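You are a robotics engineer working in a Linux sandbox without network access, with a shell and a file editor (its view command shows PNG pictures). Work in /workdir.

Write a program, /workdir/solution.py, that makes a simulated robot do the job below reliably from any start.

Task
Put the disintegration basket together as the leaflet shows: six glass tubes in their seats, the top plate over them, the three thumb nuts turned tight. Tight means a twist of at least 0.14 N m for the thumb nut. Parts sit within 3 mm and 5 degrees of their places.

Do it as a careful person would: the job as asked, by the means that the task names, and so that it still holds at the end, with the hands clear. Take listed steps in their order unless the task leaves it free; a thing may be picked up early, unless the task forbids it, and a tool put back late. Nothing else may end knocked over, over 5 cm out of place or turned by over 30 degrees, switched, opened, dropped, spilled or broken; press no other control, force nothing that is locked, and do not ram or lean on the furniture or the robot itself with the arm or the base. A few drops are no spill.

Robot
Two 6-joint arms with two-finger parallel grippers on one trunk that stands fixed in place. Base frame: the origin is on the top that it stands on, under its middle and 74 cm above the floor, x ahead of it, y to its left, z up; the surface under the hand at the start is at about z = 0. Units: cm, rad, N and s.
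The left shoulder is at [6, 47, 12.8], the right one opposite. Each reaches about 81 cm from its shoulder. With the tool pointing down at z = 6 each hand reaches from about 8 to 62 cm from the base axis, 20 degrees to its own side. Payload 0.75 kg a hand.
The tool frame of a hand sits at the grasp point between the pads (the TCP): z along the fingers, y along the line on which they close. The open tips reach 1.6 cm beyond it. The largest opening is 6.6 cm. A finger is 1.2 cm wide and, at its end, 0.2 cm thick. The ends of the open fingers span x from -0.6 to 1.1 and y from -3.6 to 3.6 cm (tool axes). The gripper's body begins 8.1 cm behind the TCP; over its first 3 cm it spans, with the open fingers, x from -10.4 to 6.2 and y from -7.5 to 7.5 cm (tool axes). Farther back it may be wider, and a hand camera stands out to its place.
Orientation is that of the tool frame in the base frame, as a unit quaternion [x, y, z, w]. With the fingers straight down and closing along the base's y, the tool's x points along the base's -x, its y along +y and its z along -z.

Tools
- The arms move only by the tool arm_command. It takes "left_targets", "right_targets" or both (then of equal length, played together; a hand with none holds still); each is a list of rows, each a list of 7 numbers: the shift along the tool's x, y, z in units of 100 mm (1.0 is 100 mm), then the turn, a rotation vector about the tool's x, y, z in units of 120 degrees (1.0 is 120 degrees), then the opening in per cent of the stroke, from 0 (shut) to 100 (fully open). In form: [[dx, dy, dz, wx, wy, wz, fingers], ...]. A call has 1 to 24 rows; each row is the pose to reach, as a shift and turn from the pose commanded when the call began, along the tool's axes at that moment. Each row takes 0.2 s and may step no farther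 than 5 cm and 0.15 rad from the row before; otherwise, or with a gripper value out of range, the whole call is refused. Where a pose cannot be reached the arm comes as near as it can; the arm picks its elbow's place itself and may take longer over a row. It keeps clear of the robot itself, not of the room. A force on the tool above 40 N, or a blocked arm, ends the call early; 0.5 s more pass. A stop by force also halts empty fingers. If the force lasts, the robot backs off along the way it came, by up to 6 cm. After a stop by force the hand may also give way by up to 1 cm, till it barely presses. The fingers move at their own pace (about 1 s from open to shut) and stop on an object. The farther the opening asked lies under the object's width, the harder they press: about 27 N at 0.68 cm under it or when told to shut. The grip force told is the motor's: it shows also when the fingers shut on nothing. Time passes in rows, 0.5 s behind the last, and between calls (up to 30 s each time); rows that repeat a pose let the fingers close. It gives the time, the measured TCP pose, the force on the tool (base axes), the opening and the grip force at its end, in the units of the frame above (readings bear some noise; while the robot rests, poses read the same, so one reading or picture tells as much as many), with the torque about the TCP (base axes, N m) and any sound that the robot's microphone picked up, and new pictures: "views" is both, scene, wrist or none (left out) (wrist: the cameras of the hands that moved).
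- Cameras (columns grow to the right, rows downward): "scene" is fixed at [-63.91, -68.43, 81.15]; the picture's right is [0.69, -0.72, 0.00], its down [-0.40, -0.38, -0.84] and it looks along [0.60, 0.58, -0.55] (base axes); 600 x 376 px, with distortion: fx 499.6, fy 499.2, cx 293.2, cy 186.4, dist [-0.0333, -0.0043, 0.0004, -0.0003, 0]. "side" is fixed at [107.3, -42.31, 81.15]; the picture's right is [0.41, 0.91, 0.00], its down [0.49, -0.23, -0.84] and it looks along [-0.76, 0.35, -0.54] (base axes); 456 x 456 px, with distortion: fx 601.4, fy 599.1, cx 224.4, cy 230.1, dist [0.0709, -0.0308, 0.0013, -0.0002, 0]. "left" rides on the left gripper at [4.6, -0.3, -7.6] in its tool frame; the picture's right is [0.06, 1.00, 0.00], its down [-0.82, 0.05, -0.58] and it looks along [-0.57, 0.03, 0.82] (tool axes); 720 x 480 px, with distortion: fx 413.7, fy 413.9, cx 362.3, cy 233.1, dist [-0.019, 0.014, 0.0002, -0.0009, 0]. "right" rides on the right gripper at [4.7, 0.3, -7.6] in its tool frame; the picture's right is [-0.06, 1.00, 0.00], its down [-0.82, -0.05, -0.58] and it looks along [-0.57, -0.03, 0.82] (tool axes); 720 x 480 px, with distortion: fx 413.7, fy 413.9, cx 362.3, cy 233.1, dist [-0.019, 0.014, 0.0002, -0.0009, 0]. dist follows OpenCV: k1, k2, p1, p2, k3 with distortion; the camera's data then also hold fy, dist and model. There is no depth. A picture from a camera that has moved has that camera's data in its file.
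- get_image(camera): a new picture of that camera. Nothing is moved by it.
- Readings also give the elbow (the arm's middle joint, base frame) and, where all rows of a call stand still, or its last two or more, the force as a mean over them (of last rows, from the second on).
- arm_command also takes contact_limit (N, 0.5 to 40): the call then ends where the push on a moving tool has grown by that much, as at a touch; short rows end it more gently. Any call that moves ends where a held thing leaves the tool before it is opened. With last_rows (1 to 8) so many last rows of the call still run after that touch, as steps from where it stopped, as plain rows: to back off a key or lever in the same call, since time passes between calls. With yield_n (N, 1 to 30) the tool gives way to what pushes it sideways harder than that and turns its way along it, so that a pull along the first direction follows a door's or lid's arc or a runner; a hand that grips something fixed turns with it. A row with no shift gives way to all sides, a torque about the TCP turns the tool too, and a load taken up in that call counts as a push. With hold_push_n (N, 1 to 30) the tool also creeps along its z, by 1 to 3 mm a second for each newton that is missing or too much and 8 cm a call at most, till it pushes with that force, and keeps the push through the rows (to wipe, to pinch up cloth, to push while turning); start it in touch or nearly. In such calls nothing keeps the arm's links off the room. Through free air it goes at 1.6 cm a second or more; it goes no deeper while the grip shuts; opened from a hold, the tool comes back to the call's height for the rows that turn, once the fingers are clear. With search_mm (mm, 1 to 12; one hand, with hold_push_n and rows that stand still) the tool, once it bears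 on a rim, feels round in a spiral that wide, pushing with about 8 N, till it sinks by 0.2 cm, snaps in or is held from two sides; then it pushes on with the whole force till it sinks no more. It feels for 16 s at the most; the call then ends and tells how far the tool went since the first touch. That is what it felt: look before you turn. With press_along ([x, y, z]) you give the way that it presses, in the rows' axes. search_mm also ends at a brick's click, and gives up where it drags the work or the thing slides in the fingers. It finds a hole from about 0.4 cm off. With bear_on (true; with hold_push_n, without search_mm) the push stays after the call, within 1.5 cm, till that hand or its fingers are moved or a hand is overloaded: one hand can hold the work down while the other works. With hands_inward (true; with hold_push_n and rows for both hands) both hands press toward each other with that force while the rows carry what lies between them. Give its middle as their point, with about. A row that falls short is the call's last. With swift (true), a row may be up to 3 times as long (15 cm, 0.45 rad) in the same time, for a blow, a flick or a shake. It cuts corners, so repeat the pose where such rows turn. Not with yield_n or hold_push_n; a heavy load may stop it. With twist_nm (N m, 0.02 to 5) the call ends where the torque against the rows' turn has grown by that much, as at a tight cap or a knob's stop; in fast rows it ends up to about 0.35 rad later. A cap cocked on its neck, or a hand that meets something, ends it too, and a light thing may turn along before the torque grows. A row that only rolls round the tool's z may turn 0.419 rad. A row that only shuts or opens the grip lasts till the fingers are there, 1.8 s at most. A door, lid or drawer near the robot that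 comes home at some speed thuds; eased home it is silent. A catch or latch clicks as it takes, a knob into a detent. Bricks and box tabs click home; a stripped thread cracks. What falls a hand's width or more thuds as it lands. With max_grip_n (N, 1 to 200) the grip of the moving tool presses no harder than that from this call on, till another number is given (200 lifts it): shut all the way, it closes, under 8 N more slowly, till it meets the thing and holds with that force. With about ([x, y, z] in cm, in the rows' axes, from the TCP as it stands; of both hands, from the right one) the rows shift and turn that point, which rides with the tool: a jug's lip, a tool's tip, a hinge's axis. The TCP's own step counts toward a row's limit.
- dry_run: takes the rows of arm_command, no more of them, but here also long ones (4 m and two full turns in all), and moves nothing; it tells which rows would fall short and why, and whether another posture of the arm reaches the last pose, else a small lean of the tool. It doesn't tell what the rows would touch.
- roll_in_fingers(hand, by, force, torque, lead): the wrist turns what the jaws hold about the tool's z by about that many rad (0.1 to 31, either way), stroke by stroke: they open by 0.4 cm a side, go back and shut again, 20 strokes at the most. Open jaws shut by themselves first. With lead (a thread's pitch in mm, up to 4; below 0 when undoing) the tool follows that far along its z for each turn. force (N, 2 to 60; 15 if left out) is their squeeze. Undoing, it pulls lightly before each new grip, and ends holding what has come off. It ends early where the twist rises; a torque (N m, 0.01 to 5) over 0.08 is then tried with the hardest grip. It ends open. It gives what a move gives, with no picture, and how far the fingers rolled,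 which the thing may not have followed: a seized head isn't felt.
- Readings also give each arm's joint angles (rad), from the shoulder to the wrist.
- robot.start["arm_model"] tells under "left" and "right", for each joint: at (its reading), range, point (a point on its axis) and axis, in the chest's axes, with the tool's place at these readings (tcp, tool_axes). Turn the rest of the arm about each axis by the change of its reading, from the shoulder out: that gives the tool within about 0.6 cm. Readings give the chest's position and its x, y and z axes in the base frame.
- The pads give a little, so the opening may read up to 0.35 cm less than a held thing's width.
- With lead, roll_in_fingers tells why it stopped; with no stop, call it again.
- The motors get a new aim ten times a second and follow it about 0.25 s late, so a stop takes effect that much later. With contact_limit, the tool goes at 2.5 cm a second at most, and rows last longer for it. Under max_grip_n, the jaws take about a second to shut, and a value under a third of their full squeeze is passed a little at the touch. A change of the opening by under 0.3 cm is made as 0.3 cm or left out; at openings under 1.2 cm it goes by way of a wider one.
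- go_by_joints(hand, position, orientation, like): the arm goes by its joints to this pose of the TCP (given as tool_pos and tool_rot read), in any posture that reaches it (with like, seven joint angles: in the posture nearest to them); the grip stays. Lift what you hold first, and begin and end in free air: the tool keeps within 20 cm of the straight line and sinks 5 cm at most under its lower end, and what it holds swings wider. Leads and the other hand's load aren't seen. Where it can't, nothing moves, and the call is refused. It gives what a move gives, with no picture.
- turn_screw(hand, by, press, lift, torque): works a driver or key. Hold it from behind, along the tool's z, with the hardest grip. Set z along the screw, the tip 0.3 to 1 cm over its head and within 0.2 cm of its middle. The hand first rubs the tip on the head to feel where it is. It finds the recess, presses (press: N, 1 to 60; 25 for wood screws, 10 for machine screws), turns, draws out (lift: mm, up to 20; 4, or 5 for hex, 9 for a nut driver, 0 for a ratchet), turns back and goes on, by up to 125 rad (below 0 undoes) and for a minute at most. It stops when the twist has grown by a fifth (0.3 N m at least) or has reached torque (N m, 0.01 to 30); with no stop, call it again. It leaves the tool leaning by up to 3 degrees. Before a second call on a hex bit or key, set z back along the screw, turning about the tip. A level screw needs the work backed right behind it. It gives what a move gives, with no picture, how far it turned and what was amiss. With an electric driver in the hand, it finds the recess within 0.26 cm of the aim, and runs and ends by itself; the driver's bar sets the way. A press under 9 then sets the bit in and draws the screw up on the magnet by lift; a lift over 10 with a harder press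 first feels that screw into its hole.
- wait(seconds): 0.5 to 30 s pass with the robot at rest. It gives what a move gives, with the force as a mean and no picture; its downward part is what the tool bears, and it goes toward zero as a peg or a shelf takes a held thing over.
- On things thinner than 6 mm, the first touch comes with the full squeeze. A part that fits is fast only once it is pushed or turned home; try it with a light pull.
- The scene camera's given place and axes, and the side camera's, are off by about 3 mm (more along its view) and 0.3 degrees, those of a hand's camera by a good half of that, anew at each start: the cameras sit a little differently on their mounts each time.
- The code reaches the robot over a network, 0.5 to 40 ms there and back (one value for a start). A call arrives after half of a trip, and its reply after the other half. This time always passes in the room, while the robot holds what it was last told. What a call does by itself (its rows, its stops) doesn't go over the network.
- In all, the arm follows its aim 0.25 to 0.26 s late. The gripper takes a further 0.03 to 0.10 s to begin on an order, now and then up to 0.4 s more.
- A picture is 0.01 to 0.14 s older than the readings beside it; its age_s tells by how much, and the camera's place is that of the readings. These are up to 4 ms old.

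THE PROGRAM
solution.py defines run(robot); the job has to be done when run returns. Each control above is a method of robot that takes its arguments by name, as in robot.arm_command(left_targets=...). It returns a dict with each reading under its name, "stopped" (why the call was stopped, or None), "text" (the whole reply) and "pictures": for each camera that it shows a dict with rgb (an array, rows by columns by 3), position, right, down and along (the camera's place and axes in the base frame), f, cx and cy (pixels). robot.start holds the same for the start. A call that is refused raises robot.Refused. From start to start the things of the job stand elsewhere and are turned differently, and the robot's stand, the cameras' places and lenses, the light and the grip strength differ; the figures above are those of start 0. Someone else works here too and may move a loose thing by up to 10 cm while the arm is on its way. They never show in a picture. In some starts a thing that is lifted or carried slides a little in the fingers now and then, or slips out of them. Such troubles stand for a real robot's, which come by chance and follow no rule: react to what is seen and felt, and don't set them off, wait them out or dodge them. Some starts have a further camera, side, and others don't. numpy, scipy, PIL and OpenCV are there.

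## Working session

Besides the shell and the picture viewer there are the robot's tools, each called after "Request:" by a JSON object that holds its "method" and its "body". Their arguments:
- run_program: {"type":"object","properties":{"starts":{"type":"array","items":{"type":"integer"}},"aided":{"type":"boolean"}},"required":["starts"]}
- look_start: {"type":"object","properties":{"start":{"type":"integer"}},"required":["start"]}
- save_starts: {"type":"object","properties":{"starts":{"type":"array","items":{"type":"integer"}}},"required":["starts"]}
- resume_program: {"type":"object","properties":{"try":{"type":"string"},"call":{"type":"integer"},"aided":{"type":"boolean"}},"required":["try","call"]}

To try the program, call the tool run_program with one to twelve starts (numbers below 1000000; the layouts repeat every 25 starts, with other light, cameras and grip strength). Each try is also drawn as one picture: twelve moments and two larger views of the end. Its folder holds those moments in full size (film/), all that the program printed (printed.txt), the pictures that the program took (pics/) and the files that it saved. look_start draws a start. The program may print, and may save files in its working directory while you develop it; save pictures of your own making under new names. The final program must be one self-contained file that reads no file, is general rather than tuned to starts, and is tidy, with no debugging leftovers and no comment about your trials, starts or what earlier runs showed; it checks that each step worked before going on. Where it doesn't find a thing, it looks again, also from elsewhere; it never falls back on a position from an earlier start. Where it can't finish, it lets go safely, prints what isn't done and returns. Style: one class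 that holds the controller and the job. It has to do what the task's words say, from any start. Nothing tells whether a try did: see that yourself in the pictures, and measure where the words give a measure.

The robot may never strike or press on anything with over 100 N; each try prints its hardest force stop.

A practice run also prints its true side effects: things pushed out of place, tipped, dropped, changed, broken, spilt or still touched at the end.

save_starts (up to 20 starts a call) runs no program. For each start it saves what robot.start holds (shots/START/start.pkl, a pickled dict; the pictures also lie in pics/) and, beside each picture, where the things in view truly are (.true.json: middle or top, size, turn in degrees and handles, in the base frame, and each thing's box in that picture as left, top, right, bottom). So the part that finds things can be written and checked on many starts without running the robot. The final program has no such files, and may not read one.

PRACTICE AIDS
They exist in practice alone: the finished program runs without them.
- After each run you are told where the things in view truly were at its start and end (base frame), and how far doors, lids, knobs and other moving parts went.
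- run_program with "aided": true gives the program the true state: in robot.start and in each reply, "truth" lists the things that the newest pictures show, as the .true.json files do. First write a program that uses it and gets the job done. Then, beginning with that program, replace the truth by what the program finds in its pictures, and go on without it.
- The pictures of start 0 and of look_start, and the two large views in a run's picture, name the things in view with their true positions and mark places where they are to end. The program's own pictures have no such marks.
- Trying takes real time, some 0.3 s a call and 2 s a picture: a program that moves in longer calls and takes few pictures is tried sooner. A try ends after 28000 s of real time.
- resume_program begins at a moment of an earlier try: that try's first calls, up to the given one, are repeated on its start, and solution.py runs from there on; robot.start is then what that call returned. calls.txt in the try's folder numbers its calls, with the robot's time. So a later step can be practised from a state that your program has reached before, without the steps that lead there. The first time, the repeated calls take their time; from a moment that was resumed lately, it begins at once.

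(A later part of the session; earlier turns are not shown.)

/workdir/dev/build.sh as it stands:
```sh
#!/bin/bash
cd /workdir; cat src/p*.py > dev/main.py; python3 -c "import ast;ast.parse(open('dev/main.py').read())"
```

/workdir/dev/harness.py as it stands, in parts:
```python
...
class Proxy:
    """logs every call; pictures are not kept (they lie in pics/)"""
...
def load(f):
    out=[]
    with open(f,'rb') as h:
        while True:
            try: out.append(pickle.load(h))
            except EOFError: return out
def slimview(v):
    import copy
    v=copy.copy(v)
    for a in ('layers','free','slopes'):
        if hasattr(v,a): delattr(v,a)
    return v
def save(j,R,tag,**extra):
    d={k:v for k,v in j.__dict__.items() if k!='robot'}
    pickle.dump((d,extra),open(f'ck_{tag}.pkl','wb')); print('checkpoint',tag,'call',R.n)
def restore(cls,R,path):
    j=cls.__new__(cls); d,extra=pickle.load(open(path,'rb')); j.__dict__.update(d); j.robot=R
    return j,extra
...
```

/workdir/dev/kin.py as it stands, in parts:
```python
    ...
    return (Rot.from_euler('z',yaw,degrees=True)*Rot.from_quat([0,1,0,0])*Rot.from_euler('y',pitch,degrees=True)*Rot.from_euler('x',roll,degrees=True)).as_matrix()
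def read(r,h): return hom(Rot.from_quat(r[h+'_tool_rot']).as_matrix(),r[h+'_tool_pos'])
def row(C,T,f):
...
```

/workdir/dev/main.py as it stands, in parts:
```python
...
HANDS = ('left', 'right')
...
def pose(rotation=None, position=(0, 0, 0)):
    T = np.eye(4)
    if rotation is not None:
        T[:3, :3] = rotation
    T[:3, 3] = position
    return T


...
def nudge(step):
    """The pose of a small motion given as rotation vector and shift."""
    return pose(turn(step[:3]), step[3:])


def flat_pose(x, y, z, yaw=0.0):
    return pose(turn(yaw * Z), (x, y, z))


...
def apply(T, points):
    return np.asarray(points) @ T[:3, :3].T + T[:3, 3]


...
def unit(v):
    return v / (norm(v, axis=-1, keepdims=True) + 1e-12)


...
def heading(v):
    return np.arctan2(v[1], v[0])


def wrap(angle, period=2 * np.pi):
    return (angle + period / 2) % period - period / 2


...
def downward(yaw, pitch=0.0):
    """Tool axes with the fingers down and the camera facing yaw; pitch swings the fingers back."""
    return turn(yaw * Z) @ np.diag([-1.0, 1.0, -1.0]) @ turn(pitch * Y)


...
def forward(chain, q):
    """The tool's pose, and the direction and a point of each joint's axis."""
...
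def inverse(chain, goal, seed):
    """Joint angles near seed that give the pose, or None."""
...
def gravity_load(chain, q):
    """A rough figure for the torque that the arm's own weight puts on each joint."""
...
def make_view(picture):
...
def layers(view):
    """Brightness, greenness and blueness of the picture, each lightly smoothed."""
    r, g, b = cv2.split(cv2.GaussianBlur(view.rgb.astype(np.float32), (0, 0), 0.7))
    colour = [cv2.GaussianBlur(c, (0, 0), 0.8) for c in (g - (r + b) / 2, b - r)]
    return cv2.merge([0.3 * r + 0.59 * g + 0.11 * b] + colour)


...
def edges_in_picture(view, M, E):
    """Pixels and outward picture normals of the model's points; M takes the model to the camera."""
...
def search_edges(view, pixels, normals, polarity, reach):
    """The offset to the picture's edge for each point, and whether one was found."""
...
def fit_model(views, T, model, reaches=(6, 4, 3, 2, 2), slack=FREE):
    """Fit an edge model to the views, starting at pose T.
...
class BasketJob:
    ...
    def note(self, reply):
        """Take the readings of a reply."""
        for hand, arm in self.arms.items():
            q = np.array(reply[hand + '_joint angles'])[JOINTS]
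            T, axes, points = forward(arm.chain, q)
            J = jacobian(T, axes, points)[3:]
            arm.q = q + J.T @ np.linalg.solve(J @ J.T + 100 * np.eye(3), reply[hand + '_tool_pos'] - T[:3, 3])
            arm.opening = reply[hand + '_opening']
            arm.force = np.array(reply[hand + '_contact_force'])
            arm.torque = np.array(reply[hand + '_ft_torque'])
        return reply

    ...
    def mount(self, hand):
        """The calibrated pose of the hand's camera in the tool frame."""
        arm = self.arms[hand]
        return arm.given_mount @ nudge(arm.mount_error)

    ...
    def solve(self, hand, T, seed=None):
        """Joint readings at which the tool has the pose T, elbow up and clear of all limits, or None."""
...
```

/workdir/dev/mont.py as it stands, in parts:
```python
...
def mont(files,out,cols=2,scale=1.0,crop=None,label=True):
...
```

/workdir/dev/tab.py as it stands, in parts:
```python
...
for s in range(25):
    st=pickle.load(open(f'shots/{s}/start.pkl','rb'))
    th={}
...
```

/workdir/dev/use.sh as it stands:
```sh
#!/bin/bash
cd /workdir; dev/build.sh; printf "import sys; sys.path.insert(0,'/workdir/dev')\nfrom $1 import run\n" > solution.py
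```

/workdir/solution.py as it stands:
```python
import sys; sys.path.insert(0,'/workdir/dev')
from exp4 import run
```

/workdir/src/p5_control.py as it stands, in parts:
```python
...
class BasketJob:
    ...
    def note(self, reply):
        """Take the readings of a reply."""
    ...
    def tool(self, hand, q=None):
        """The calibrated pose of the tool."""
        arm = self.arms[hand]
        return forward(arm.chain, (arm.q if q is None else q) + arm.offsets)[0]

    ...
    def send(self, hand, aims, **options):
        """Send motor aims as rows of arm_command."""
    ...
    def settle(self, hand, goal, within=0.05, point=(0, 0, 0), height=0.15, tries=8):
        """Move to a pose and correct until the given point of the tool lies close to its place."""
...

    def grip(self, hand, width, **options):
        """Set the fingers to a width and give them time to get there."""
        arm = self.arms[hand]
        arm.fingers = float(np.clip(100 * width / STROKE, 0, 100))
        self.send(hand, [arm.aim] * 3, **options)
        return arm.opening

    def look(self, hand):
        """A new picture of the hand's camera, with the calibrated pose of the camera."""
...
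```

View /workdir/v/a.png

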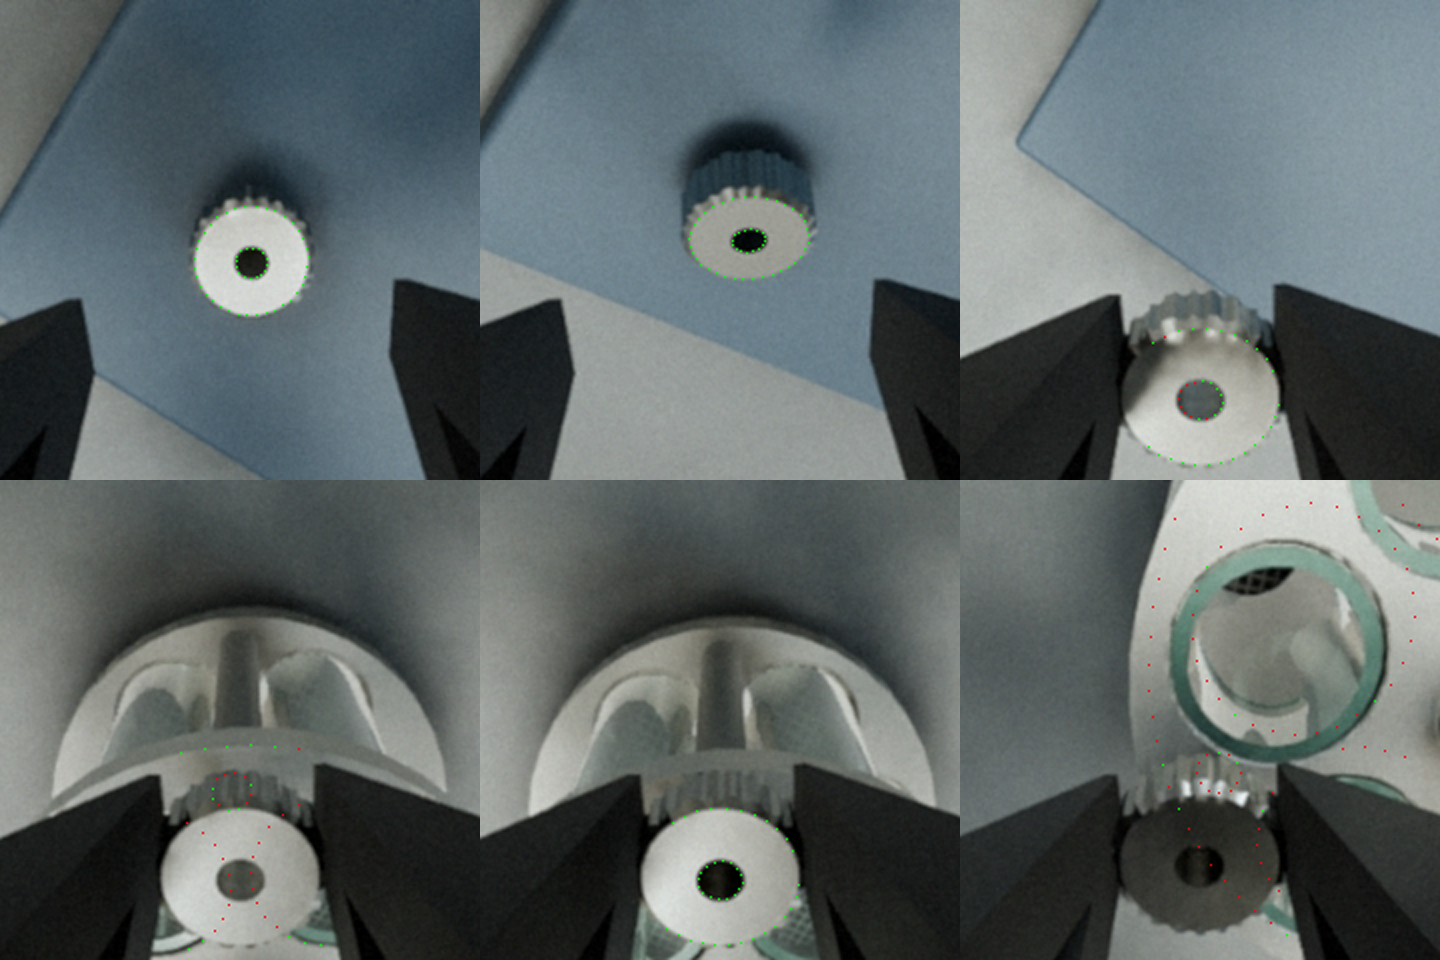

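View /workdir/runs/012_start18/film.png

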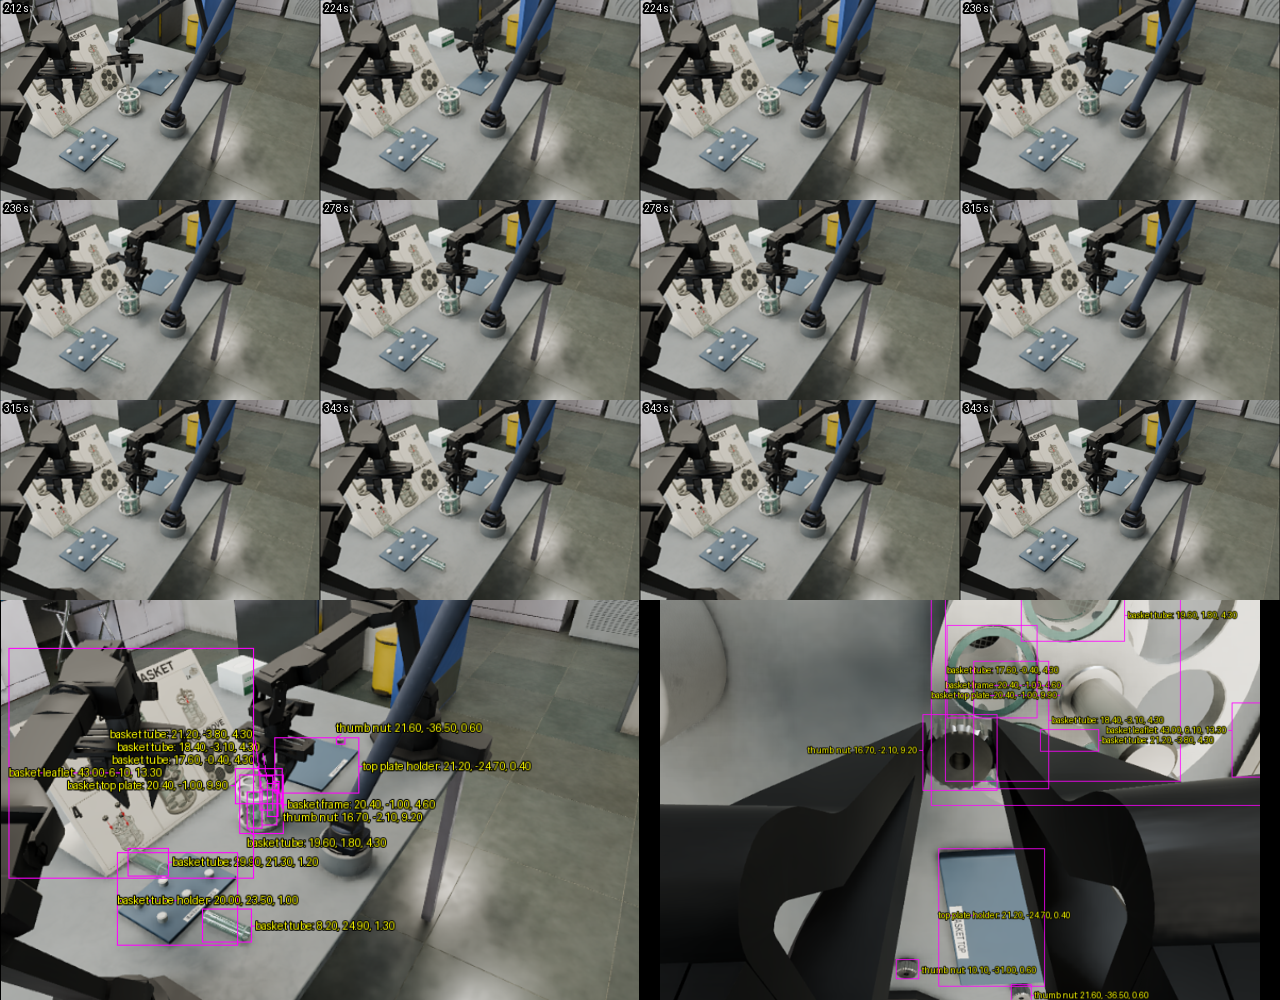

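```bash
cd /workdir && ls runs/012_start18 runs/012_start18/film; python3 - <<'E'
import sys; sys.path.insert(0,'dev')
from harness import *
L=load('runs/012_start18/log.pkl')
for n,k,r in L[-9:]: print(n,r.get('right_joint angles'),r.get('clock'))
E
```

```text
runs/012_start18:
calls.txt
ck_hover.pkl
ck_touch.pkl
film
film.png
log.pkl
pics
printed.txt
solution.py
views.pkl

runs/012_start18/film:
00_212s.png
01_224s.png
02_224s.png
03_236s.png
04_236s.png
05_278s.png
06_278s.png
07_315s.png
08_315s.png
09_343s.png
10_343s.png
11_343s.png
arm_command [1.325, 0.398, 0.0, 1.422, 0.028, 1.326, 1.052] 245.2
arm_command [1.325, 0.398, 0.0, 1.422, 0.026, 1.326, 1.058] 246.3
get_image None None
roll_in_fingers [1.325, 0.408, 0.0, 1.408, 0.026, 1.347, 2.618] 277.7
get_image None None
roll_in_fingers [1.323, 0.407, 0.0, 1.412, 0.03, 1.346, 2.843] 315.1
get_image None None
roll_in_fingers [1.321, 0.407, 0.0, 1.412, 0.033, 1.349, 2.883] 342.9
get_image None None
```

```bash
cd /workdir && cat > dev/exp5.py <<'E'
from exp2 import *
def tr(R):
    out=''
    for t in R.truth:
        if t['name']=='basket frame' or (t['name']=='thumb nut' and t['centre'][2]>5): out+=' %s %s y%.0f t%.0f'%(t['name'][-5:],t['centre'],t['yaw'],t['tilt'])+str({k:v for k,v in t.items() if k not in('name','centre','yaw','tilt','size','foot_top_z','box')})
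    return out
def roll(j,h,angles,fingers,dz=0,**o):
    a=j.arms[h]; rows=[[0,0,dz*(i+1)/len(angles)/10,0,0,float(x/np.radians(120)),float(f/STROKE*100)] for i,(x,f) in enumerate(zip(angles,fingers))]
    r=j.note(j.robot.arm_command(**{h+'_targets':rows},**o)); a.fingers=rows[-1][-1]
    a.aim=inverse(a.chain,forward(a.chain,a.aim)[0]@flat_pose(0,0,dz,angles[-1]),a.aim+np.eye(6)[5]*angles[-1]); return r
def run(robot):
    R=Proxy(robot); j,x=restore(BasketJob,R,'/workdir/runs/012_start18/ck_touch.pkl'); h='right'; a=j.arms[h]
    s=lambda tag,r:print(tag,'q5 %.2f'%a.q[5],j.tool(h)[:3,3],'F',a.force,'Mz %.2f'%a.torque[2],'o',a.opening,r['stopped'] or '')
    r=roll(j,h,[0.4,0.8,1.2],[0]*3); s('fwd',r)
    for k in range(20):
        r=roll(j,h,[0,-.4,-.8,-1.2,-1.6,-2.0,-2.4,-2.4],[2.8]*7+[0],dz=0.03*(k>3))
        if k%4==0: s('back',r)
        r=roll(j,h,[.4,.8,1.2,1.6,2.0,2.4],[0]*6); s('fwd%d'%k,r)
        if k%2==1 or k>11: R.get_image(camera=h); print('   ',tr(R))
        if k==10: save(j,R,'k10')
        if r['stopped']: break
E
dev/use.sh exp5
```

```text
(no output)
```

Request:
{"method": "resume_program", "body": {"try": "012_start18", "call": 209, "aided": true}}

```text
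start 18: the program ran to its end; ended at 348 s after 55 calls; force stops 0; side effects: none; picture: runs/013_start18/film.png
truly, at the start (base frame, cm): basket frame middle [20.6, -0.5, 4.6], turned -14.0 degrees; basket tube middle [13.4, 34.4, 3.9], turned 34.0 degrees; basket tube middle [20.2, 24.0, 4.7], turned -152.0 degrees; basket tube middle [16.6, 15.2, 4.7], turned -173.0 degrees; basket tube middle [29.9, 21.3, 1.2], turned -90.0 degrees; basket tube middle [8.2, 24.9, 1.3], turned -86.0 degrees; basket tube middle [23.8, 13.0, 3.9], turned -53.0 degrees; basket top plate middle [23.0, -19.0, 3.2], turned 58.0 degrees; thumb nut middle [10.1, -31.0, 0.6], turned -5.0 degrees; thumb nut middle [21.6, -36.5, 0.6], turned 63.0 degrees; thumb nut middle [23.8, -30.4, 1.4], turned -140.0 degrees; basket leaflet middle [43.0, 6.1, 13.3], turned -92.0 degrees; basket tube holder middle [20.0, 23.5, 1.0], turned -90.0 degrees; top plate holder middle [21.2, -24.7, 0.4], turned -88.0 degrees
truly, at the end (base frame, cm): basket frame middle [20.1, 4.6, 4.6], turned 39.0 degrees; basket tube middle [17.4, 5.6, 4.3], turned 164.0 degrees; basket tube middle [17.8, 2.8, 4.3], turned -146.0 degrees; basket tube middle [20.5, 1.7, 4.3], turned -94.0 degrees; basket tube middle [29.9, 21.3, 1.2], turned -90.0 degrees; basket tube middle [8.2, 24.9, 1.3], turned -86.0 degrees; basket tube middle [22.8, 3.5, 4.3], turned 78.0 degrees; basket top plate middle [20.1, 4.5, 9.9], turned 159.0 degrees; thumb nut middle [10.1, -31.0, 0.6], turned -5.0 degrees; thumb nut middle [21.6, -36.5, 0.6], turned 63.0 degrees; thumb nut middle [18.7, 0.9, 9.0], turned -127.0 degrees; basket tube holder middle [20.0, 23.5, 1.0], turned -90.0 degrees; top plate holder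 middle [21.2, -24.7, 0.4], turned -88.0 degrees; basket leaflet middle [43.0, 6.1, 13.3], turned -92.0 degrees
 -0.9, 4.6] y-12 t0{} b nut [16.9, -2.1, 9.2] y-150 t0{}
fwd2 q5 2.24 [16.97 -2.05  9.93] F [-0.8  0.8  3. ] Mz 0.03 o 1.88 
fwd3 q5 2.25 [16.95 -1.99  9.88] F [-1.9 -0.9  0.9] Mz -0.04 o 1.82 
     frame [20.7, -0.9, 4.6] y-11 t0{} b nut [17.0, -2.2, 9.1] y-59 t0{}
back q5 -0.14 [17.05 -2.14  9.83] F [-1.3 -8.1  0.8] Mz -0.05 o 1.82 
fwd4 q5 2.25 [16.96 -2.09  9.81] F [-0.6 -3.2 -0.3] Mz -0.03 o 1.82 
fwd5 q5 2.25 [16.91 -2.07  9.76] F [-1.4 -5.6 -0.4] Mz -0.03 o 1.82 
     frame [20.7, -1.0, 4.6] y-11 t0{} b nut [17.0, -2.3, 9.1] y26 t0{}
fwd6 q5 2.25 [16.92 -2.08  9.72] F [-0.8 -3.6 -0.2] Mz -0.01 o 1.88 
fwd7 q5 2.25 [16.87 -2.    9.71] F [0.8 5.2 2.5] Mz 0.05 o 1.82 
     frame [20.7, -1.0, 4.6] y-11 t0{} b nut [16.9, -2.3, 9.0] y120 t0{}
back q5 -0.14 [16.98 -2.13  9.71] F [ 0.1 -0.2  3.6] Mz 0.00 o 1.82 
fwd8 q5 2.24 [16.93 -2.02  9.69] F [1.2 1.2 3.7] Mz 0.01 o 1.82 
fwd9 q5 2.25 [16.94 -2.02  9.68] F [0.8 1.4 0.8] Mz -0.02 o 1.82 
     frame [20.7, -0.8, 4.6] y-11 t0{} b nut [16.9, -2.1, 9.0] y-155 t0{}
fwd10 q5 2.24 [16.79 -2.07  9.65] F [-0.5 -1.5  2.6] Mz 0.01 o 0.0 
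checkpoint k10 call 28
fwd11 q5 2.25 [16.96 -2.02  9.56] F [-0.5  1.2  1.6] Mz -0.06 o 0.0 
     frame [19.9, 4.4, 4.6] y39 t0{} b nut [18.5, 0.7, 9.0] y-127 t0{}
back q5 -0.14 [16.91 -2.06  9.57] F [-0.6  1.1  1.7] Mz 0.01 o 0.0 
fwd12 q5 2.25 [16.99 -2.13  9.55] F [-1.  -3.6 -0.2] Mz 0.01 o 0.0 
     frame [20.0, 4.5, 4.6] y39 t0{} b nut [18.6, 0.8, 9.0] y-127 t0{}
fwd13 q5 2.25 [16.93 -2.07  9.53] F [-0.3  2.8  2.1] Mz 0.01 o 0.0 
     frame [20.1, 4.5, 4.6] y39 t0{} b nut [18.6, 0.8, 9.0] y-127 t0{}
fwd14 q5 2.25 [16.98 -2.04  9.52] F [0.5 4.5 2.7] Mz 0.02 o 0.0 
     frame [20.1, 4.5, 4.6] y39 t0{} b nut [18.6, 0.8, 9.0] y-127 t0{}
fwd15 q5 2.25 [17.02 -2.06  9.5 ] F [-0.1 -0.4  0.9] Mz 0.01 o 0.0 
     frame [20.1, 4.5, 4.6] y39 t0{} b nut [18.6, 0.9, 9.0] y-127 t0{}
back q5 -0.14 [16.95 -2.14  9.46] F [-2.  -8.2 -1. ] Mz -0.04 o 0.0 
fwd16 q5 2.25 [16.95 -2.07  9.46] F [0.5 3.2 3.4] Mz 0.04 o 0.0 
     frame [20.1, 4.5, 4.6] y39 t0{} b nut [18.6, 0.9, 9.0] y-127 t0{}
fwd17 q5 2.25 [16.94 -2.07  9.37] F [1.1 3.6 3.1] Mz -0.01 o 0.0 
     frame [20.1, 4.5, 4.6] y39 t0{} b nut [18.6, 0.9, 9.0] y-127 t0{}
fwd18 q5 2.25 [16.98 -2.09  9.33] F [ 0.6 -0.4  1.7] Mz 0.00 o 0.0 
     frame [20.1, 4.6, 4.6] y39 t0{} b nut [18.7, 0.9, 9.0] y-127 t0{}
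fwd19 q5 2.25 [17.   -2.06  9.32] F [-0.4  2.1  0.9] Mz 0.01 o 0.0 
     frame [20.1, 4.6, 4.6] y39 t0{} b nut [18.7, 0.9, 9.0] y-127 t0{}
```

```bash
cd /workdir; head -24 runs/013_start18/printed.txt | cut -c1-170
```

```text
fwd q5 2.25 [16.86 -1.88 10.44] F [0.2 2.7 9.1] Mz 0.01 o 1.82 
back q5 -0.14 [16.92 -1.95 10.06] F [-0.2 -3.2  2.8] Mz 0.00 o 1.82 
fwd0 q5 2.25 [16.93 -1.99 10.03] F [-0.1  0.4  3.9] Mz 0.02 o 1.82 
fwd1 q5 2.25 [16.86 -1.95  9.98] F [1.3 7.7 7.3] Mz 0.01 o 1.85 
     frame [20.6, -0.9, 4.6] y-12 t0{} b nut [16.9, -2.1, 9.2] y-150 t0{}
fwd2 q5 2.24 [16.97 -2.05  9.93] F [-0.8  0.8  3. ] Mz 0.03 o 1.88 
fwd3 q5 2.25 [16.95 -1.99  9.88] F [-1.9 -0.9  0.9] Mz -0.04 o 1.82 
     frame [20.7, -0.9, 4.6] y-11 t0{} b nut [17.0, -2.2, 9.1] y-59 t0{}
back q5 -0.14 [17.05 -2.14  9.83] F [-1.3 -8.1  0.8] Mz -0.05 o 1.82 
fwd4 q5 2.25 [16.96 -2.09  9.81] F [-0.6 -3.2 -0.3] Mz -0.03 o 1.82 
fwd5 q5 2.25 [16.91 -2.07  9.76] F [-1.4 -5.6 -0.4] Mz -0.03 o 1.82 
     frame [20.7, -1.0, 4.6] y-11 t0{} b nut [17.0, -2.3, 9.1] y26 t0{}
fwd6 q5 2.25 [16.92 -2.08  9.72] F [-0.8 -3.6 -0.2] Mz -0.01 o 1.88 
fwd7 q5 2.25 [16.87 -2.    9.71] F [0.8 5.2 2.5] Mz 0.05 o 1.82 
     frame [20.7, -1.0, 4.6] y-11 t0{} b nut [16.9, -2.3, 9.0] y120 t0{}
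back q5 -0.14 [16.98 -2.13  9.71] F [ 0.1 -0.2  3.6] Mz 0.00 o 1.82 
fwd8 q5 2.24 [16.93 -2.02  9.69] F [1.2 1.2 3.7] Mz 0.01 o 1.82 
fwd9 q5 2.25 [16.94 -2.02  9.68] F [0.8 1.4 0.8] Mz -0.02 o 1.82 
     frame [20.7, -0.8, 4.6] y-11 t0{} b nut [16.9, -2.1, 9.0] y-155 t0{}
fwd10 q5 2.24 [16.79 -2.07  9.65] F [-0.5 -1.5  2.6] Mz 0.01 o 0.0 
checkpoint k10 call 28
fwd11 q5 2.25 [16.96 -2.02  9.56] F [-0.5  1.2  1.6] Mz -0.06 o 0.0 
     frame [19.9, 4.4, 4.6] y39 t0{} b nut [18.5, 0.7, 9.0] y-127 t0{}
back q5 -0.14 [16.91 -2.06  9.57] F [-0.6  1.1  1.7] Mz 0.01 o 0.0 
```

```bash
cd /workdir && cat > dev/exp6.py <<'E'
from exp5 import *
def mz(j,h,n=4):
    a=j.arms[h]; j.send(h,[a.aim]*n); T=forward(a.chain,a.q)[0]
    return 'tw %.3f lag %.1f'%(a.torque@T[:3,2],1000*(a.aim[5]-a.q[5]))
def run(robot):
    R=Proxy(robot); j,x=restore(BasketJob,R,'/workdir/runs/012_start18/ck_touch.pkl'); h='right'; a=j.arms[h]
    s=lambda tag,r:print(tag,'q5 %.2f'%a.q[5],j.tool(h)[:3,3],'Mz %.2f'%a.torque[2],'lag %.1f'%(1000*(a.aim[5]-a.q[5])),'o',a.opening,r['stopped'] or '')
    r=roll(j,h,[0.4,0.8,1.2],[0]*3); T=j.tool(h); j.grip(h,2.9); T[2,3]=x['P'][2,3]+0.6+0.5+1.7; j.settle(h,T,0.05,height=0.06); s('set',r)
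    for k in range(20):
        r=roll(j,h,[0,-.4,-.8,-1.2,-1.6,-2.0,-2.4,-2.4],[2.8]*7+[0])
        if k==11: save(j,R,'k11',**x)
        r=roll(j,h,[.4,.8,1.2,1.6,2.0,2.4],[0]*6,twist_nm=0.08)
        if k%3==0 or k>9: s('fwd%d'%k,r); 
        if k>9: R.get_image(camera=h); print('   ',mz(j,h),tr(R))
        if r['stopped']: print(r['text'].split('chest axes')[1][60:600]); break
        fr=[t for t in R.truth or [] if t['name']=='basket frame']
        if k>9 and abs(wrap(fr[0]['yaw']+12,360))>15: break
E
dev/use.sh exp6
```

```text
(no output)
```

Request:
{"method": "resume_program", "body": {"try": "012_start18", "call": 209, "aided": true}}

```text
start 18: the program ran to its end; ended at 331 s after 39 calls; force stops 0; side effects: none; picture: runs/014_start18/film.png
truly, at the start (base frame, cm): basket frame middle [20.6, -0.5, 4.6], turned -14.0 degrees; basket tube middle [13.4, 34.4, 3.9], turned 34.0 degrees; basket tube middle [20.2, 24.0, 4.7], turned -152.0 degrees; basket tube middle [16.6, 15.2, 4.7], turned -173.0 degrees; basket tube middle [29.9, 21.3, 1.2], turned -90.0 degrees; basket tube middle [8.2, 24.9, 1.3], turned -86.0 degrees; basket tube middle [23.8, 13.0, 3.9], turned -53.0 degrees; basket top plate middle [23.0, -19.0, 3.2], turned 58.0 degrees; thumb nut middle [10.1, -31.0, 0.6], turned -5.0 degrees; thumb nut middle [21.6, -36.5, 0.6], turned 63.0 degrees; thumb nut middle [23.8, -30.4, 1.4], turned -140.0 degrees; basket leaflet middle [43.0, 6.1, 13.3], turned -92.0 degrees; basket tube holder middle [20.0, 23.5, 1.0], turned -90.0 degrees; top plate holder middle [21.2, -24.7, 0.4], turned -88.0 degrees
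truly, at the end (base frame, cm): basket frame middle [21.9, -0.1, 4.6], turned -18.0 degrees; basket tube middle [21.3, 2.7, 4.3], turned 106.0 degrees; basket tube middle [19.2, 0.8, 4.3], turned 156.0 degrees; basket tube middle [19.8, -2.0, 4.3], turned -153.0 degrees; basket tube middle [29.9, 21.3, 1.2], turned -90.0 degrees; basket tube middle [8.2, 24.9, 1.3], turned -86.0 degrees; basket tube middle [22.5, -2.9, 4.3], turned 21.0 degrees; basket top plate middle [21.9, -0.1, 9.9], turned 102.0 degrees; thumb nut middle [10.1, -31.0, 0.6], turned -5.0 degrees; thumb nut middle [21.6, -36.5, 0.6], turned 63.0 degrees; thumb nut middle [18.0, -0.9, 8.9], turned -124.0 degrees; basket tube holder middle [20.0, 23.5, 1.0], turned -90.0 degrees; top plate holder middle [21.2, -24.7, 0.4], turned -88.0 degrees; basket leaflet middle [43.0, 6.1, 13.3], turned -92.0 degrees
set q5 2.25 [16.85 -1.91 10.21] Mz -0.01 lag 5.1 o 2.9 
fwd0 q5 2.25 [16.82 -2.01  9.96] Mz 0.03 lag 9.1 o 1.82 
fwd3 q5 2.24 [16.63 -1.99  9.88] Mz 0.02 lag 11.1 o 1.88 
fwd6 q5 2.25 [16.58 -1.98  9.79] Mz -0.01 lag 9.1 o 1.82 
fwd9 q5 2.24 [16.61 -2.08  9.71] Mz 0.06 lag 11.1 o 1.88 
fwd10 q5 2.25 [16.56 -2.04  9.69] Mz 0.04 lag 9.1 o 1.82 
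    tw -0.064 lag 7.1  frame [20.4, -1.3, 4.6] y-17 t0{} b nut [16.6, -2.2, 8.9] y53 t0{}
checkpoint k11 call 32
fwd11 q5 2.24 [16.59 -2.1   9.66] Mz 0.05 lag 12.1 o 1.82 
    tw -0.073 lag 11.1  frame [20.4, -1.4, 4.6] y-20 t0{} b nut [16.5, -2.1, 8.9] y-86 t0{}
fwd12 q5 0.96 [16.53 -2.06  9.69] Mz 0.00 lag 1299.1 o 0.0 stopped in row 3 (right hand): the held thing left the tool; the commanded pose is now the measured one
    tw 0.017 lag 1297.1  frame [21.9, -0.1, 4.6] y-18 t0{} b nut [18.0, -0.9, 8.9] y-124 t0{}
d in row 3 (right hand): the held thing left the tool; the commanded pose is now the measured one
```

```bash
cd /workdir && python3 - <<'E'
s=open('src/p5_control.py').read()
s=s.replace('''    def grip(self, hand, width''','''    def relax(self, hand):
        """Put the motors' aim in the middle of the joints' friction, so that the arm does not creep."""
        arm = self.arms[hand]
        return self.send(hand, [arm.q + arm.bias - SAG * gravity_load(arm.chain, arm.q)])

    def grip(self, hand, width''')
open('src/p5_control.py','w').write(s)
E
cat > dev/exp7.py <<'E'
from exp6 import *
def run(robot):
    R=Proxy(robot); j,x=restore(BasketJob,R,'/workdir/runs/012_start18/ck_touch.pkl'); h='right'; a=j.arms[h]; V=[]
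    s=lambda tag,r:print(tag,'q5 %.2f'%a.q[5],j.tool(h)[:3,3],'Mz %.2f'%a.torque[2],'lag %.1f'%(1000*(a.aim[5]-a.q[5])),'o',a.opening,r['stopped'] or '')
    r=roll(j,h,[0.4,0.8,1.2],[0]*3); zt=x['P'][2,3]+0.6+0.5+1.7; N=flat_pose(*j.tool(h)[:2,3],x['P'][2,3]+1.1); j.relax(h)
    for k in range(20):
        r=roll(j,h,[0,-.4,-.8,-1.2,-1.6,-2.0,-2.4],[2.8]*7)
        v=j.look(h); f=fit_model([v],N,nut_edges,(12,8,6,4,2,2),[.003,.003,.01,1,1,.1]); v.fit=('nut',f.pose); V.append(v); N=f.pose
        T=j.tool(h); e=apply(inv(T),N[:3,3]); print(k,'nut',N[:3,3],'%.2f'%f.score,'in tool',e,'z %.2f'%T[2,3],tr(R))
        fr=[t for t in R.truth or [] if t['name']=='basket frame']
        if abs(wrap(fr[0]['yaw']+12,360))>25: break
        G=pose(downward(heading(-T[:3,0])),(*N[:2,3],zt))@pose(None,(0,0.11,0))
        if norm((G-T)[:2,3])>0.1 or abs(T[2,3]-zt)>0.12: j.settle(h,G,0.08,height=0.1); j.relax(h)
        if k>=10: save(j,R,'k%d'%k,N=N,**x)
        r=roll(j,h,[0,.4,.8,1.2,1.6,2.0,2.4],[0]*7,twist_nm=0.08)
        if r['stopped']: print(r['stopped']); break
    pickle.dump([slimview(v) for v in V],open('views.pkl','wb'))
E
dev/use.sh exp7
```

```text
(no output)
```

Request:
{"method": "resume_program", "body": {"try": "012_start18", "call": 209, "aided": true}}

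```text
start 18: the program ran to its end; ended at 357 s after 77 calls; force stops 0; side effects: none; picture: runs/015_start18/film.png
truly, at the start (base frame, cm): basket frame middle [20.6, -0.5, 4.6], turned -14.0 degrees; basket tube middle [13.4, 34.4, 3.9], turned 34.0 degrees; basket tube middle [20.2, 24.0, 4.7], turned -152.0 degrees; basket tube middle [16.6, 15.2, 4.7], turned -173.0 degrees; basket tube middle [29.9, 21.3, 1.2], turned -90.0 degrees; basket tube middle [8.2, 24.9, 1.3], turned -86.0 degrees; basket tube middle [23.8, 13.0, 3.9], turned -53.0 degrees; basket top plate middle [23.0, -19.0, 3.2], turned 58.0 degrees; thumb nut middle [10.1, -31.0, 0.6], turned -5.0 degrees; thumb nut middle [21.6, -36.5, 0.6], turned 63.0 degrees; thumb nut middle [23.8, -30.4, 1.4], turned -140.0 degrees; basket leaflet middle [43.0, 6.1, 13.3], turned -92.0 degrees; basket tube holder middle [20.0, 23.5, 1.0], turned -90.0 degrees; top plate holder middle [21.2, -24.7, 0.4], turned -88.0 degrees
truly, at the end (base frame, cm): basket frame middle [15.0, -7.1, 4.6], turned -134.0 degrees; basket tube middle [17.8, -7.7, 4.3], turned -10.0 degrees; basket tube middle [17.0, -5.0, 4.3], turned 39.0 degrees; basket tube middle [14.2, -4.3, 4.3], turned 92.0 degrees; basket tube middle [29.9, 21.3, 1.2], turned -90.0 degrees; basket tube middle [8.2, 24.9, 1.3], turned -86.0 degrees; basket tube middle [12.2, -6.3, 4.3], turned -95.0 degrees; basket top plate middle [15.0, -7.1, 9.9], turned -14.0 degrees; thumb nut middle [10.1, -31.0, 0.6], turned -5.0 degrees; thumb nut middle [21.6, -36.5, 0.6], turned 63.0 degrees; thumb nut middle [16.0, -3.2, 8.8], turned 86.0 degrees; top plate holder middle [21.2, -24.7, 0.4], turned -88.0 degrees;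 basket tube holder middle [20.0, 23.5, 1.0], turned -90.0 degrees; basket leaflet middle [43.0, 6.1, 13.3], turned -92.0 degrees
0 nut [16.87 -2.15  8.47] 0.77 in tool [ 0.15 -0.14  2.  ] z 10.47  frame [20.6, -0.8, 4.6] y-13 t0{} b nut [16.8, -2.0, 9.3] y125 t0{}
1 nut [16.68 -2.35  8.49] 0.83 in tool [ 0.1  -0.21  1.77] z 10.26  frame [20.4, -1.1, 4.6] y-14 t0{} b nut [16.6, -2.2, 9.2] y-13 t0{}
2 nut [16.53 -2.54  8.45] 0.73 in tool [ 0.1  -0.2   1.79] z 10.24  frame [20.3, -1.2, 4.6] y-14 t0{} b nut [16.5, -2.3, 9.2] y-154 t0{}
3 nut [16.44 -2.54  8.48] 0.33 in tool [-0.22 -0.24  1.63] z 10.10  frame [20.1, -1.6, 4.6] y-13 t0{} b nut [16.3, -2.8, 9.2] y68 t0{}
4 nut [16.14 -2.46  8.45] 0.73 in tool [-0.18 -0.02  1.68] z 10.13  frame [20.0, -1.7, 4.6] y-22 t0{} b nut [16.1, -2.2, 9.1] y-70 t0{}
5 nut [16.13 -2.54  8.45] 0.27 in tool [-0.05 -0.31  1.7 ] z 10.15  frame [19.8, -1.9, 4.6] y-20 t0{} b nut [15.9, -2.6, 9.1] y157 t0{}
6 nut [15.96 -2.55  8.39] 0.65 in tool [-0.05 -0.09  1.72] z 10.11  frame [19.8, -1.9, 4.6] y-23 t0{} b nut [15.9, -2.3, 9.1] y19 t0{}
7 nut [16.02 -2.81  8.33] 0.71 in tool [ 0.13 -0.17  1.83] z 10.16  frame [19.9, -2.0, 4.6] y-22 t0{} b nut [16.0, -2.6, 9.1] y-120 t0{}
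8 nut [15.95 -3.08  8.25] 0.77 in tool [ 0.15 -0.25  1.86] z 10.10  frame [19.8, -2.3, 4.6] y-21 t0{} b nut [15.9, -2.9, 9.0] y101 t0{}
9 nut [15.79 -3.21  8.22] 0.77 in tool [ 0.07 -0.12  1.91] z 10.13  frame [19.6, -2.4, 4.6] y-20 t0{} b nut [15.8, -3.0, 9.0] y-36 t0{}
10 nut [15.8  -3.13  8.18] 0.69 in tool [-0.04 -0.12  1.93] z 10.11  frame [19.7, -2.3, 4.6] y-21 t0{} b nut [15.8, -2.9, 9.0] y-172 t0{}
checkpoint k10 call 57
11 nut [15.82 -3.24  8.15] 0.67 in tool [ 0.06 -0.13  1.97] z 10.12  frame [19.6, -2.4, 4.6] y-20 t0{} b nut [15.7, -3.0, 8.9] y51 t0{}
checkpoint k11 call 60
12 nut [15.79 -3.16  8.12] 0.75 in tool [-0.04 -0.13  2.  ] z 10.13  frame [19.7, -2.4, 4.6] y-21 t0{} b nut [15.8, -3.0, 8.9] y-87 t0{}
checkpoint k12 call 63
13 nut [15.77 -3.22  8.1 ] 0.75 in tool [ 0.03 -0.11  2.05] z 10.15  frame [19.7, -2.5, 4.6] y-22 t0{} b nut [15.8, -3.0, 8.9] y136 t0{}
checkpoint k13 call 66
14 nut [15.78 -3.21  8.08] 0.77 in tool [-0.01 -0.11  2.08] z 10.16  frame [19.7, -2.5, 4.6] y-22 t0{} b nut [15.8, -3.0, 8.8] y-1 t0{}
checkpoint k14 call 69
15 nut [15.83 -3.16  8.04] 0.63 in tool [-0.09 -0.14  2.14] z 10.17  frame [19.8, -2.9, 4.6] y-29 t0{} b nut [15.8, -3.0, 8.8] y-137 t0{}
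checkpoint k15 call 74
16 nut [16.02 -3.44  8.05] 0.82 in tool [ 0.18 -0.28  2.1 ] z 10.16  frame [15.0, -7.1, 4.6] y-134 t0{} b nut [16.0, -3.2, 8.8] y86 t0{}
```

```bash
cd /workdir && cat > dev/exp8.py <<'E'
from exp6 import *
def run(robot):
    R=Proxy(robot); j,x=restore(BasketJob,R,'/workdir/runs/015_start18/ck_k15.pkl'); h='right'; a=j.arms[h]
    j.grip(h,0); print(mz(j,h))
    for push in (0,12,24):
        for k in range(2):
            o=dict(hold_push_n=push) if push else {}
            r=roll(j,h,[0,0,0,.05,.1,.15,.2,.25,.3,.3,.3,.3],[0]*12,**o); T=forward(a.chain,a.q)[0]
            R.get_image(camera=h); print(push,'tw %.3f'%(a.torque@T[:3,2]),'lag %.1f'%(1000*(a.aim[5]-a.q[5])),'F',a.force,j.tool(h)[:3,3],r['stopped'],tr(R))
E
dev/use.sh exp8
```

```text
(no output)
```

Request:
{"method": "resume_program", "body": {"try": "015_start18", "call": 283, "aided": true}}

```text
start 18: the program ran to its end; ended at 372 s after 14 calls; force stops 0; side effects: db plate is still touched; db nut2 is still touched; picture: runs/016_start18/film.png
truly, at the start (base frame, cm): basket frame middle [20.6, -0.5, 4.6], turned -14.0 degrees; basket tube middle [13.4, 34.4, 3.9], turned 34.0 degrees; basket tube middle [20.2, 24.0, 4.7], turned -152.0 degrees; basket tube middle [16.6, 15.2, 4.7], turned -173.0 degrees; basket tube middle [29.9, 21.3, 1.2], turned -90.0 degrees; basket tube middle [8.2, 24.9, 1.3], turned -86.0 degrees; basket tube middle [23.8, 13.0, 3.9], turned -53.0 degrees; basket top plate middle [23.0, -19.0, 3.2], turned 58.0 degrees; thumb nut middle [10.1, -31.0, 0.6], turned -5.0 degrees; thumb nut middle [21.6, -36.5, 0.6], turned 63.0 degrees; thumb nut middle [23.8, -30.4, 1.4], turned -140.0 degrees; basket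 leaflet middle [43.0, 6.1, 13.3], turned -92.0 degrees; basket tube holder middle [20.0, 23.5, 1.0], turned -90.0 degrees; top plate holder middle [21.2, -24.7, 0.4], turned -88.0 degrees
truly, at the end (base frame, cm): basket frame middle [19.8, -3.0, 4.6], turned -39.0 degrees; basket tube middle [20.2, -0.1, 4.3], turned 85.0 degrees; basket tube middle [17.5, -1.2, 4.3], turned 135.0 degrees; basket tube middle [17.1, -4.0, 4.3], turned -173.0 degrees; basket tube middle [29.9, 21.3, 1.2], turned -90.0 degrees; basket tube middle [8.2, 24.9, 1.3], turned -86.0 degrees; basket tube middle [19.4, -5.9, 4.3], turned 0.0 degrees; basket top plate middle [19.8, -3.0, 9.9], turned 81.0 degrees; thumb nut middle [10.1, -31.0, 0.6], turned -5.0 degrees; thumb nut middle [21.6, -36.5, 0.6], turned 63.0 degrees; thumb nut middle [15.9, -2.4, 8.8], turned 126.0 degrees; basket tube holder middle [20.0, 23.5, 1.0], turned -90.0 degrees; top plate holder middle [21.2, -24.7, 0.4], turned -88.0 degrees; basket leaflet middle [43.0, 6.1, 13.3], turned -92.0 degrees
tw 0.035 lag 1.1
0 tw -0.046 lag 7.0 F [0.4 0.  0.4] [15.79 -3.16 10.17] None  frame [19.7, -2.9, 4.6] y-30 t0{} b nut [15.8, -3.0, 8.8] y-154 t0{}
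0 tw -0.034 lag 6.9 F [ 0.9  4.9 -0.6] [15.83 -3.09 10.19] None  frame [19.8, -3.2, 4.6] y-33 t0{} b nut [15.8, -2.9, 8.8] y-171 t0{}
12 tw -0.157 lag 13.8 F [ 1.9  5.8 16. ] [15.85 -2.76 10.09] None  frame [19.8, -3.0, 4.6] y-35 t0{} b nut [15.9, -2.6, 8.8] y175 t0{}
12 tw -0.070 lag 9.8 F [ 1.1  2.1 18.1] [15.84 -2.73 10.  ] None  frame [19.8, -3.0, 4.6] y-35 t0{} b nut [15.9, -2.6, 8.8] y160 t0{}
24 tw -0.261 lag 20.8 F [ 1.1  0.6 27.5] [15.9  -2.5   9.69] None  frame [19.8, -3.0, 4.6] y-38 t0{} b nut [15.9, -2.4, 8.8] y144 t0{}
24 tw -0.203 lag 18.8 F [ 0.6  1.6 26.3] [15.92 -2.42  9.69] None  frame [19.8, -3.0, 4.6] y-39 t0{} b nut [15.9, -2.4, 8.8] y126 t0{}
```

```bash
cd /workdir
cat > /tmp/fing.py <<'E'
import sys; sys.path.insert(0,'/workdir/dev')
from main import *; from harness import *; from mont import mont
import pickle,main
np.set_printoptions(precision=3,suppress=True,linewidth=200)
V=[]
for s in range(25):
    st=pickle.load(open(f'shots/{s}/start.pkl','rb'))
    for h in HANDS:
        v=make_view(st['pictures'][h]); T=pose(Rotation.from_quat(st[h+'_tool_rot']).as_matrix(),st[h+'_tool_pos'])
        v.mount=inv(T)@v.pose; v.opening=st[h+'_opening']; v.layers=layers(v); v.h=h; V.append(v)
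print(np.array([np.r_[v.mount[:3,3],v.focal[0],v.opening] for v in V[:10]]))
def segs(p,side,o):
    zt,xa,xb,y0,th,ox,oy,ix,iy,dz=p
    A=np.array([xa,y0,zt]);Ao=np.array([xa,y0+th,zt]);B=np.array([xb,y0,zt+dz]);O=np.array([ox,oy,-2.0]);I=np.array([ix,iy,-2.0])
    f=lambda P:(P+(0,o/2,0))*(1,side,1)
    return [(f(Ao),f(O),14,(1,0,0.5)),(f(A),f(B),8,(0,-side,0)),(f(B),f(I),14,(0,-side,0))]
p=np.array([1.75,0.95,-0.15,0.0,0.15,2.0,1.0,-1.8,0.3,0.0]); p0=p.copy(); D=np.zeros((len(V),6))
def pts(p,v,d):
    out=[]
    for side in(-1,1):
        for a,b,n,o in segs(p,side,v.opening):
            t=np.linspace(0.12,0.88,n)[:,None]; out.append(np.c_[a+t*(b-a),np.tile(np.r_[o,unit(b-a),1,0],(n,1))])
    E=np.vstack(out); return edges_in_picture(v,inv(v.mount@nudge(d)),E)
sp=np.array([.002]*3+[.1]*3)
for reach in (25,15,8,5,3):
    obs=[]
    for v,d in zip(V,D):
        px,n=pts(p,v,d); off,ok=search_edges(v,px,n,np.ones(len(px)),reach); obs.append((px+off[:,None]*n,ok))
    def res(p,i,d):
        px,n=pts(p,V[i],d); return ((obs[i][0]-px)*n).sum(1)*obs[i][1]
    for it in range(3):
        N=10+6*len(V); H=np.zeros((N,N)); g=np.zeros(N)
        for i in range(len(V)):
            r=res(p,i,D[i]); J=np.array([(res(p+e[:10],i,D[i]+e[10:])-r)/1e-4 for e in np.eye(16)*1e-4]).T
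            w=0.2/(1+(r/(0.3*reach))**2)**2; ix=np.r_[:10,10+6*i:16+6*i]
            H[np.ix_(ix,ix)]+=J.T@(J*w[:,None]); g[ix]+=J.T@(w*r)
        pr=np.r_[np.full(10,1/0.4**2),np.tile(1/sp**2,len(V))]; x=np.r_[p-p0,D.ravel()]
        st=-np.linalg.solve(H+np.diag(pr),g+pr*x); p=p+st[:10]; D+=st[10:].reshape(-1,6)
    r=np.concatenate([res(p,i,D[i])[obs[i][1]] for i in range(len(V))]); print(reach,p,np.median(abs(r)),len(r),D.std(0),D[::2].mean(0)[3:],D[1::2].mean(0)[3:])
ims=[]
for i in (0,7):
    im=cv2.resize(V[i].rgb[:,:,::-1],None,fx=2,fy=2,interpolation=cv2.INTER_CUBIC); px,n=pts(p,V[i],D[i])
    for q in px: cv2.circle(im,tuple(np.rint(2*q+.5).astype(int)),1,(0,255,0),-1)
    ims.append(im[200:700])
mont(ims,'v/a.png',1,0.8)
E
python3 /tmp/fing.py
```

```text
[[  4.581  -0.333  -7.706 413.7     6.6  ]
 [  4.599   0.197  -7.546 413.7     6.6  ]
 [  4.541  -0.247  -7.706 413.7     6.6  ]
 [  4.494   0.302  -7.558 413.7     6.6  ]
 [  4.601  -0.232  -7.656 413.7     6.6  ]
 [  4.549   0.327  -7.58  413.7     6.6  ]
 [  4.585  -0.235  -7.658 413.7     6.6  ]
 [  4.515   0.297  -7.579 413.7     6.6  ]
 [  4.702  -0.333  -7.666 413.7     6.6  ]
 [  4.77    0.223  -7.566 413.7     6.6  ]]
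25 [ 0.719  0.99   0.325 -0.341  1.224  1.665  1.687 -0.356 -0.232 -0.019] 0.8201647964415962 3576 [0.001 0.001 0.003 0.092 0.111 0.172] [ 0.055 -0.041  0.06 ] [-0.016  0.046 -0.052]
15 [ 0.566  1.2    0.4   -0.388  0.504  1.746  1.097 -0.514 -0.138  0.01 ] 0.22863137534993233 3580 [0.    0.001 0.001 0.099 0.112 0.179] [ 0.063 -0.047  0.072] [-0.019  0.052 -0.063]
8 [ 0.569  1.213  0.399 -0.386  0.423  1.752  1.054 -0.523 -0.132  0.01 ] 0.19620036500230398 3574 [0.    0.    0.001 0.101 0.111 0.18 ] [ 0.065 -0.044  0.073] [-0.019  0.049 -0.064]
5 [ 0.634  1.184  0.363 -0.36   0.428  1.741  1.094 -0.583 -0.099  0.01 ] 0.1937847796226834 3542 [0.    0.    0.001 0.102 0.11  0.173] [ 0.063 -0.041  0.065] [-0.021  0.046 -0.056]
3 [ 0.696  1.153  0.328 -0.336  0.441  1.726  1.148 -0.656 -0.061  0.01 ] 0.20946794106033148 3525 [0.    0.    0.001 0.101 0.108 0.165] [ 0.06 -0.04  0.06] [-0.019  0.045 -0.052]
```

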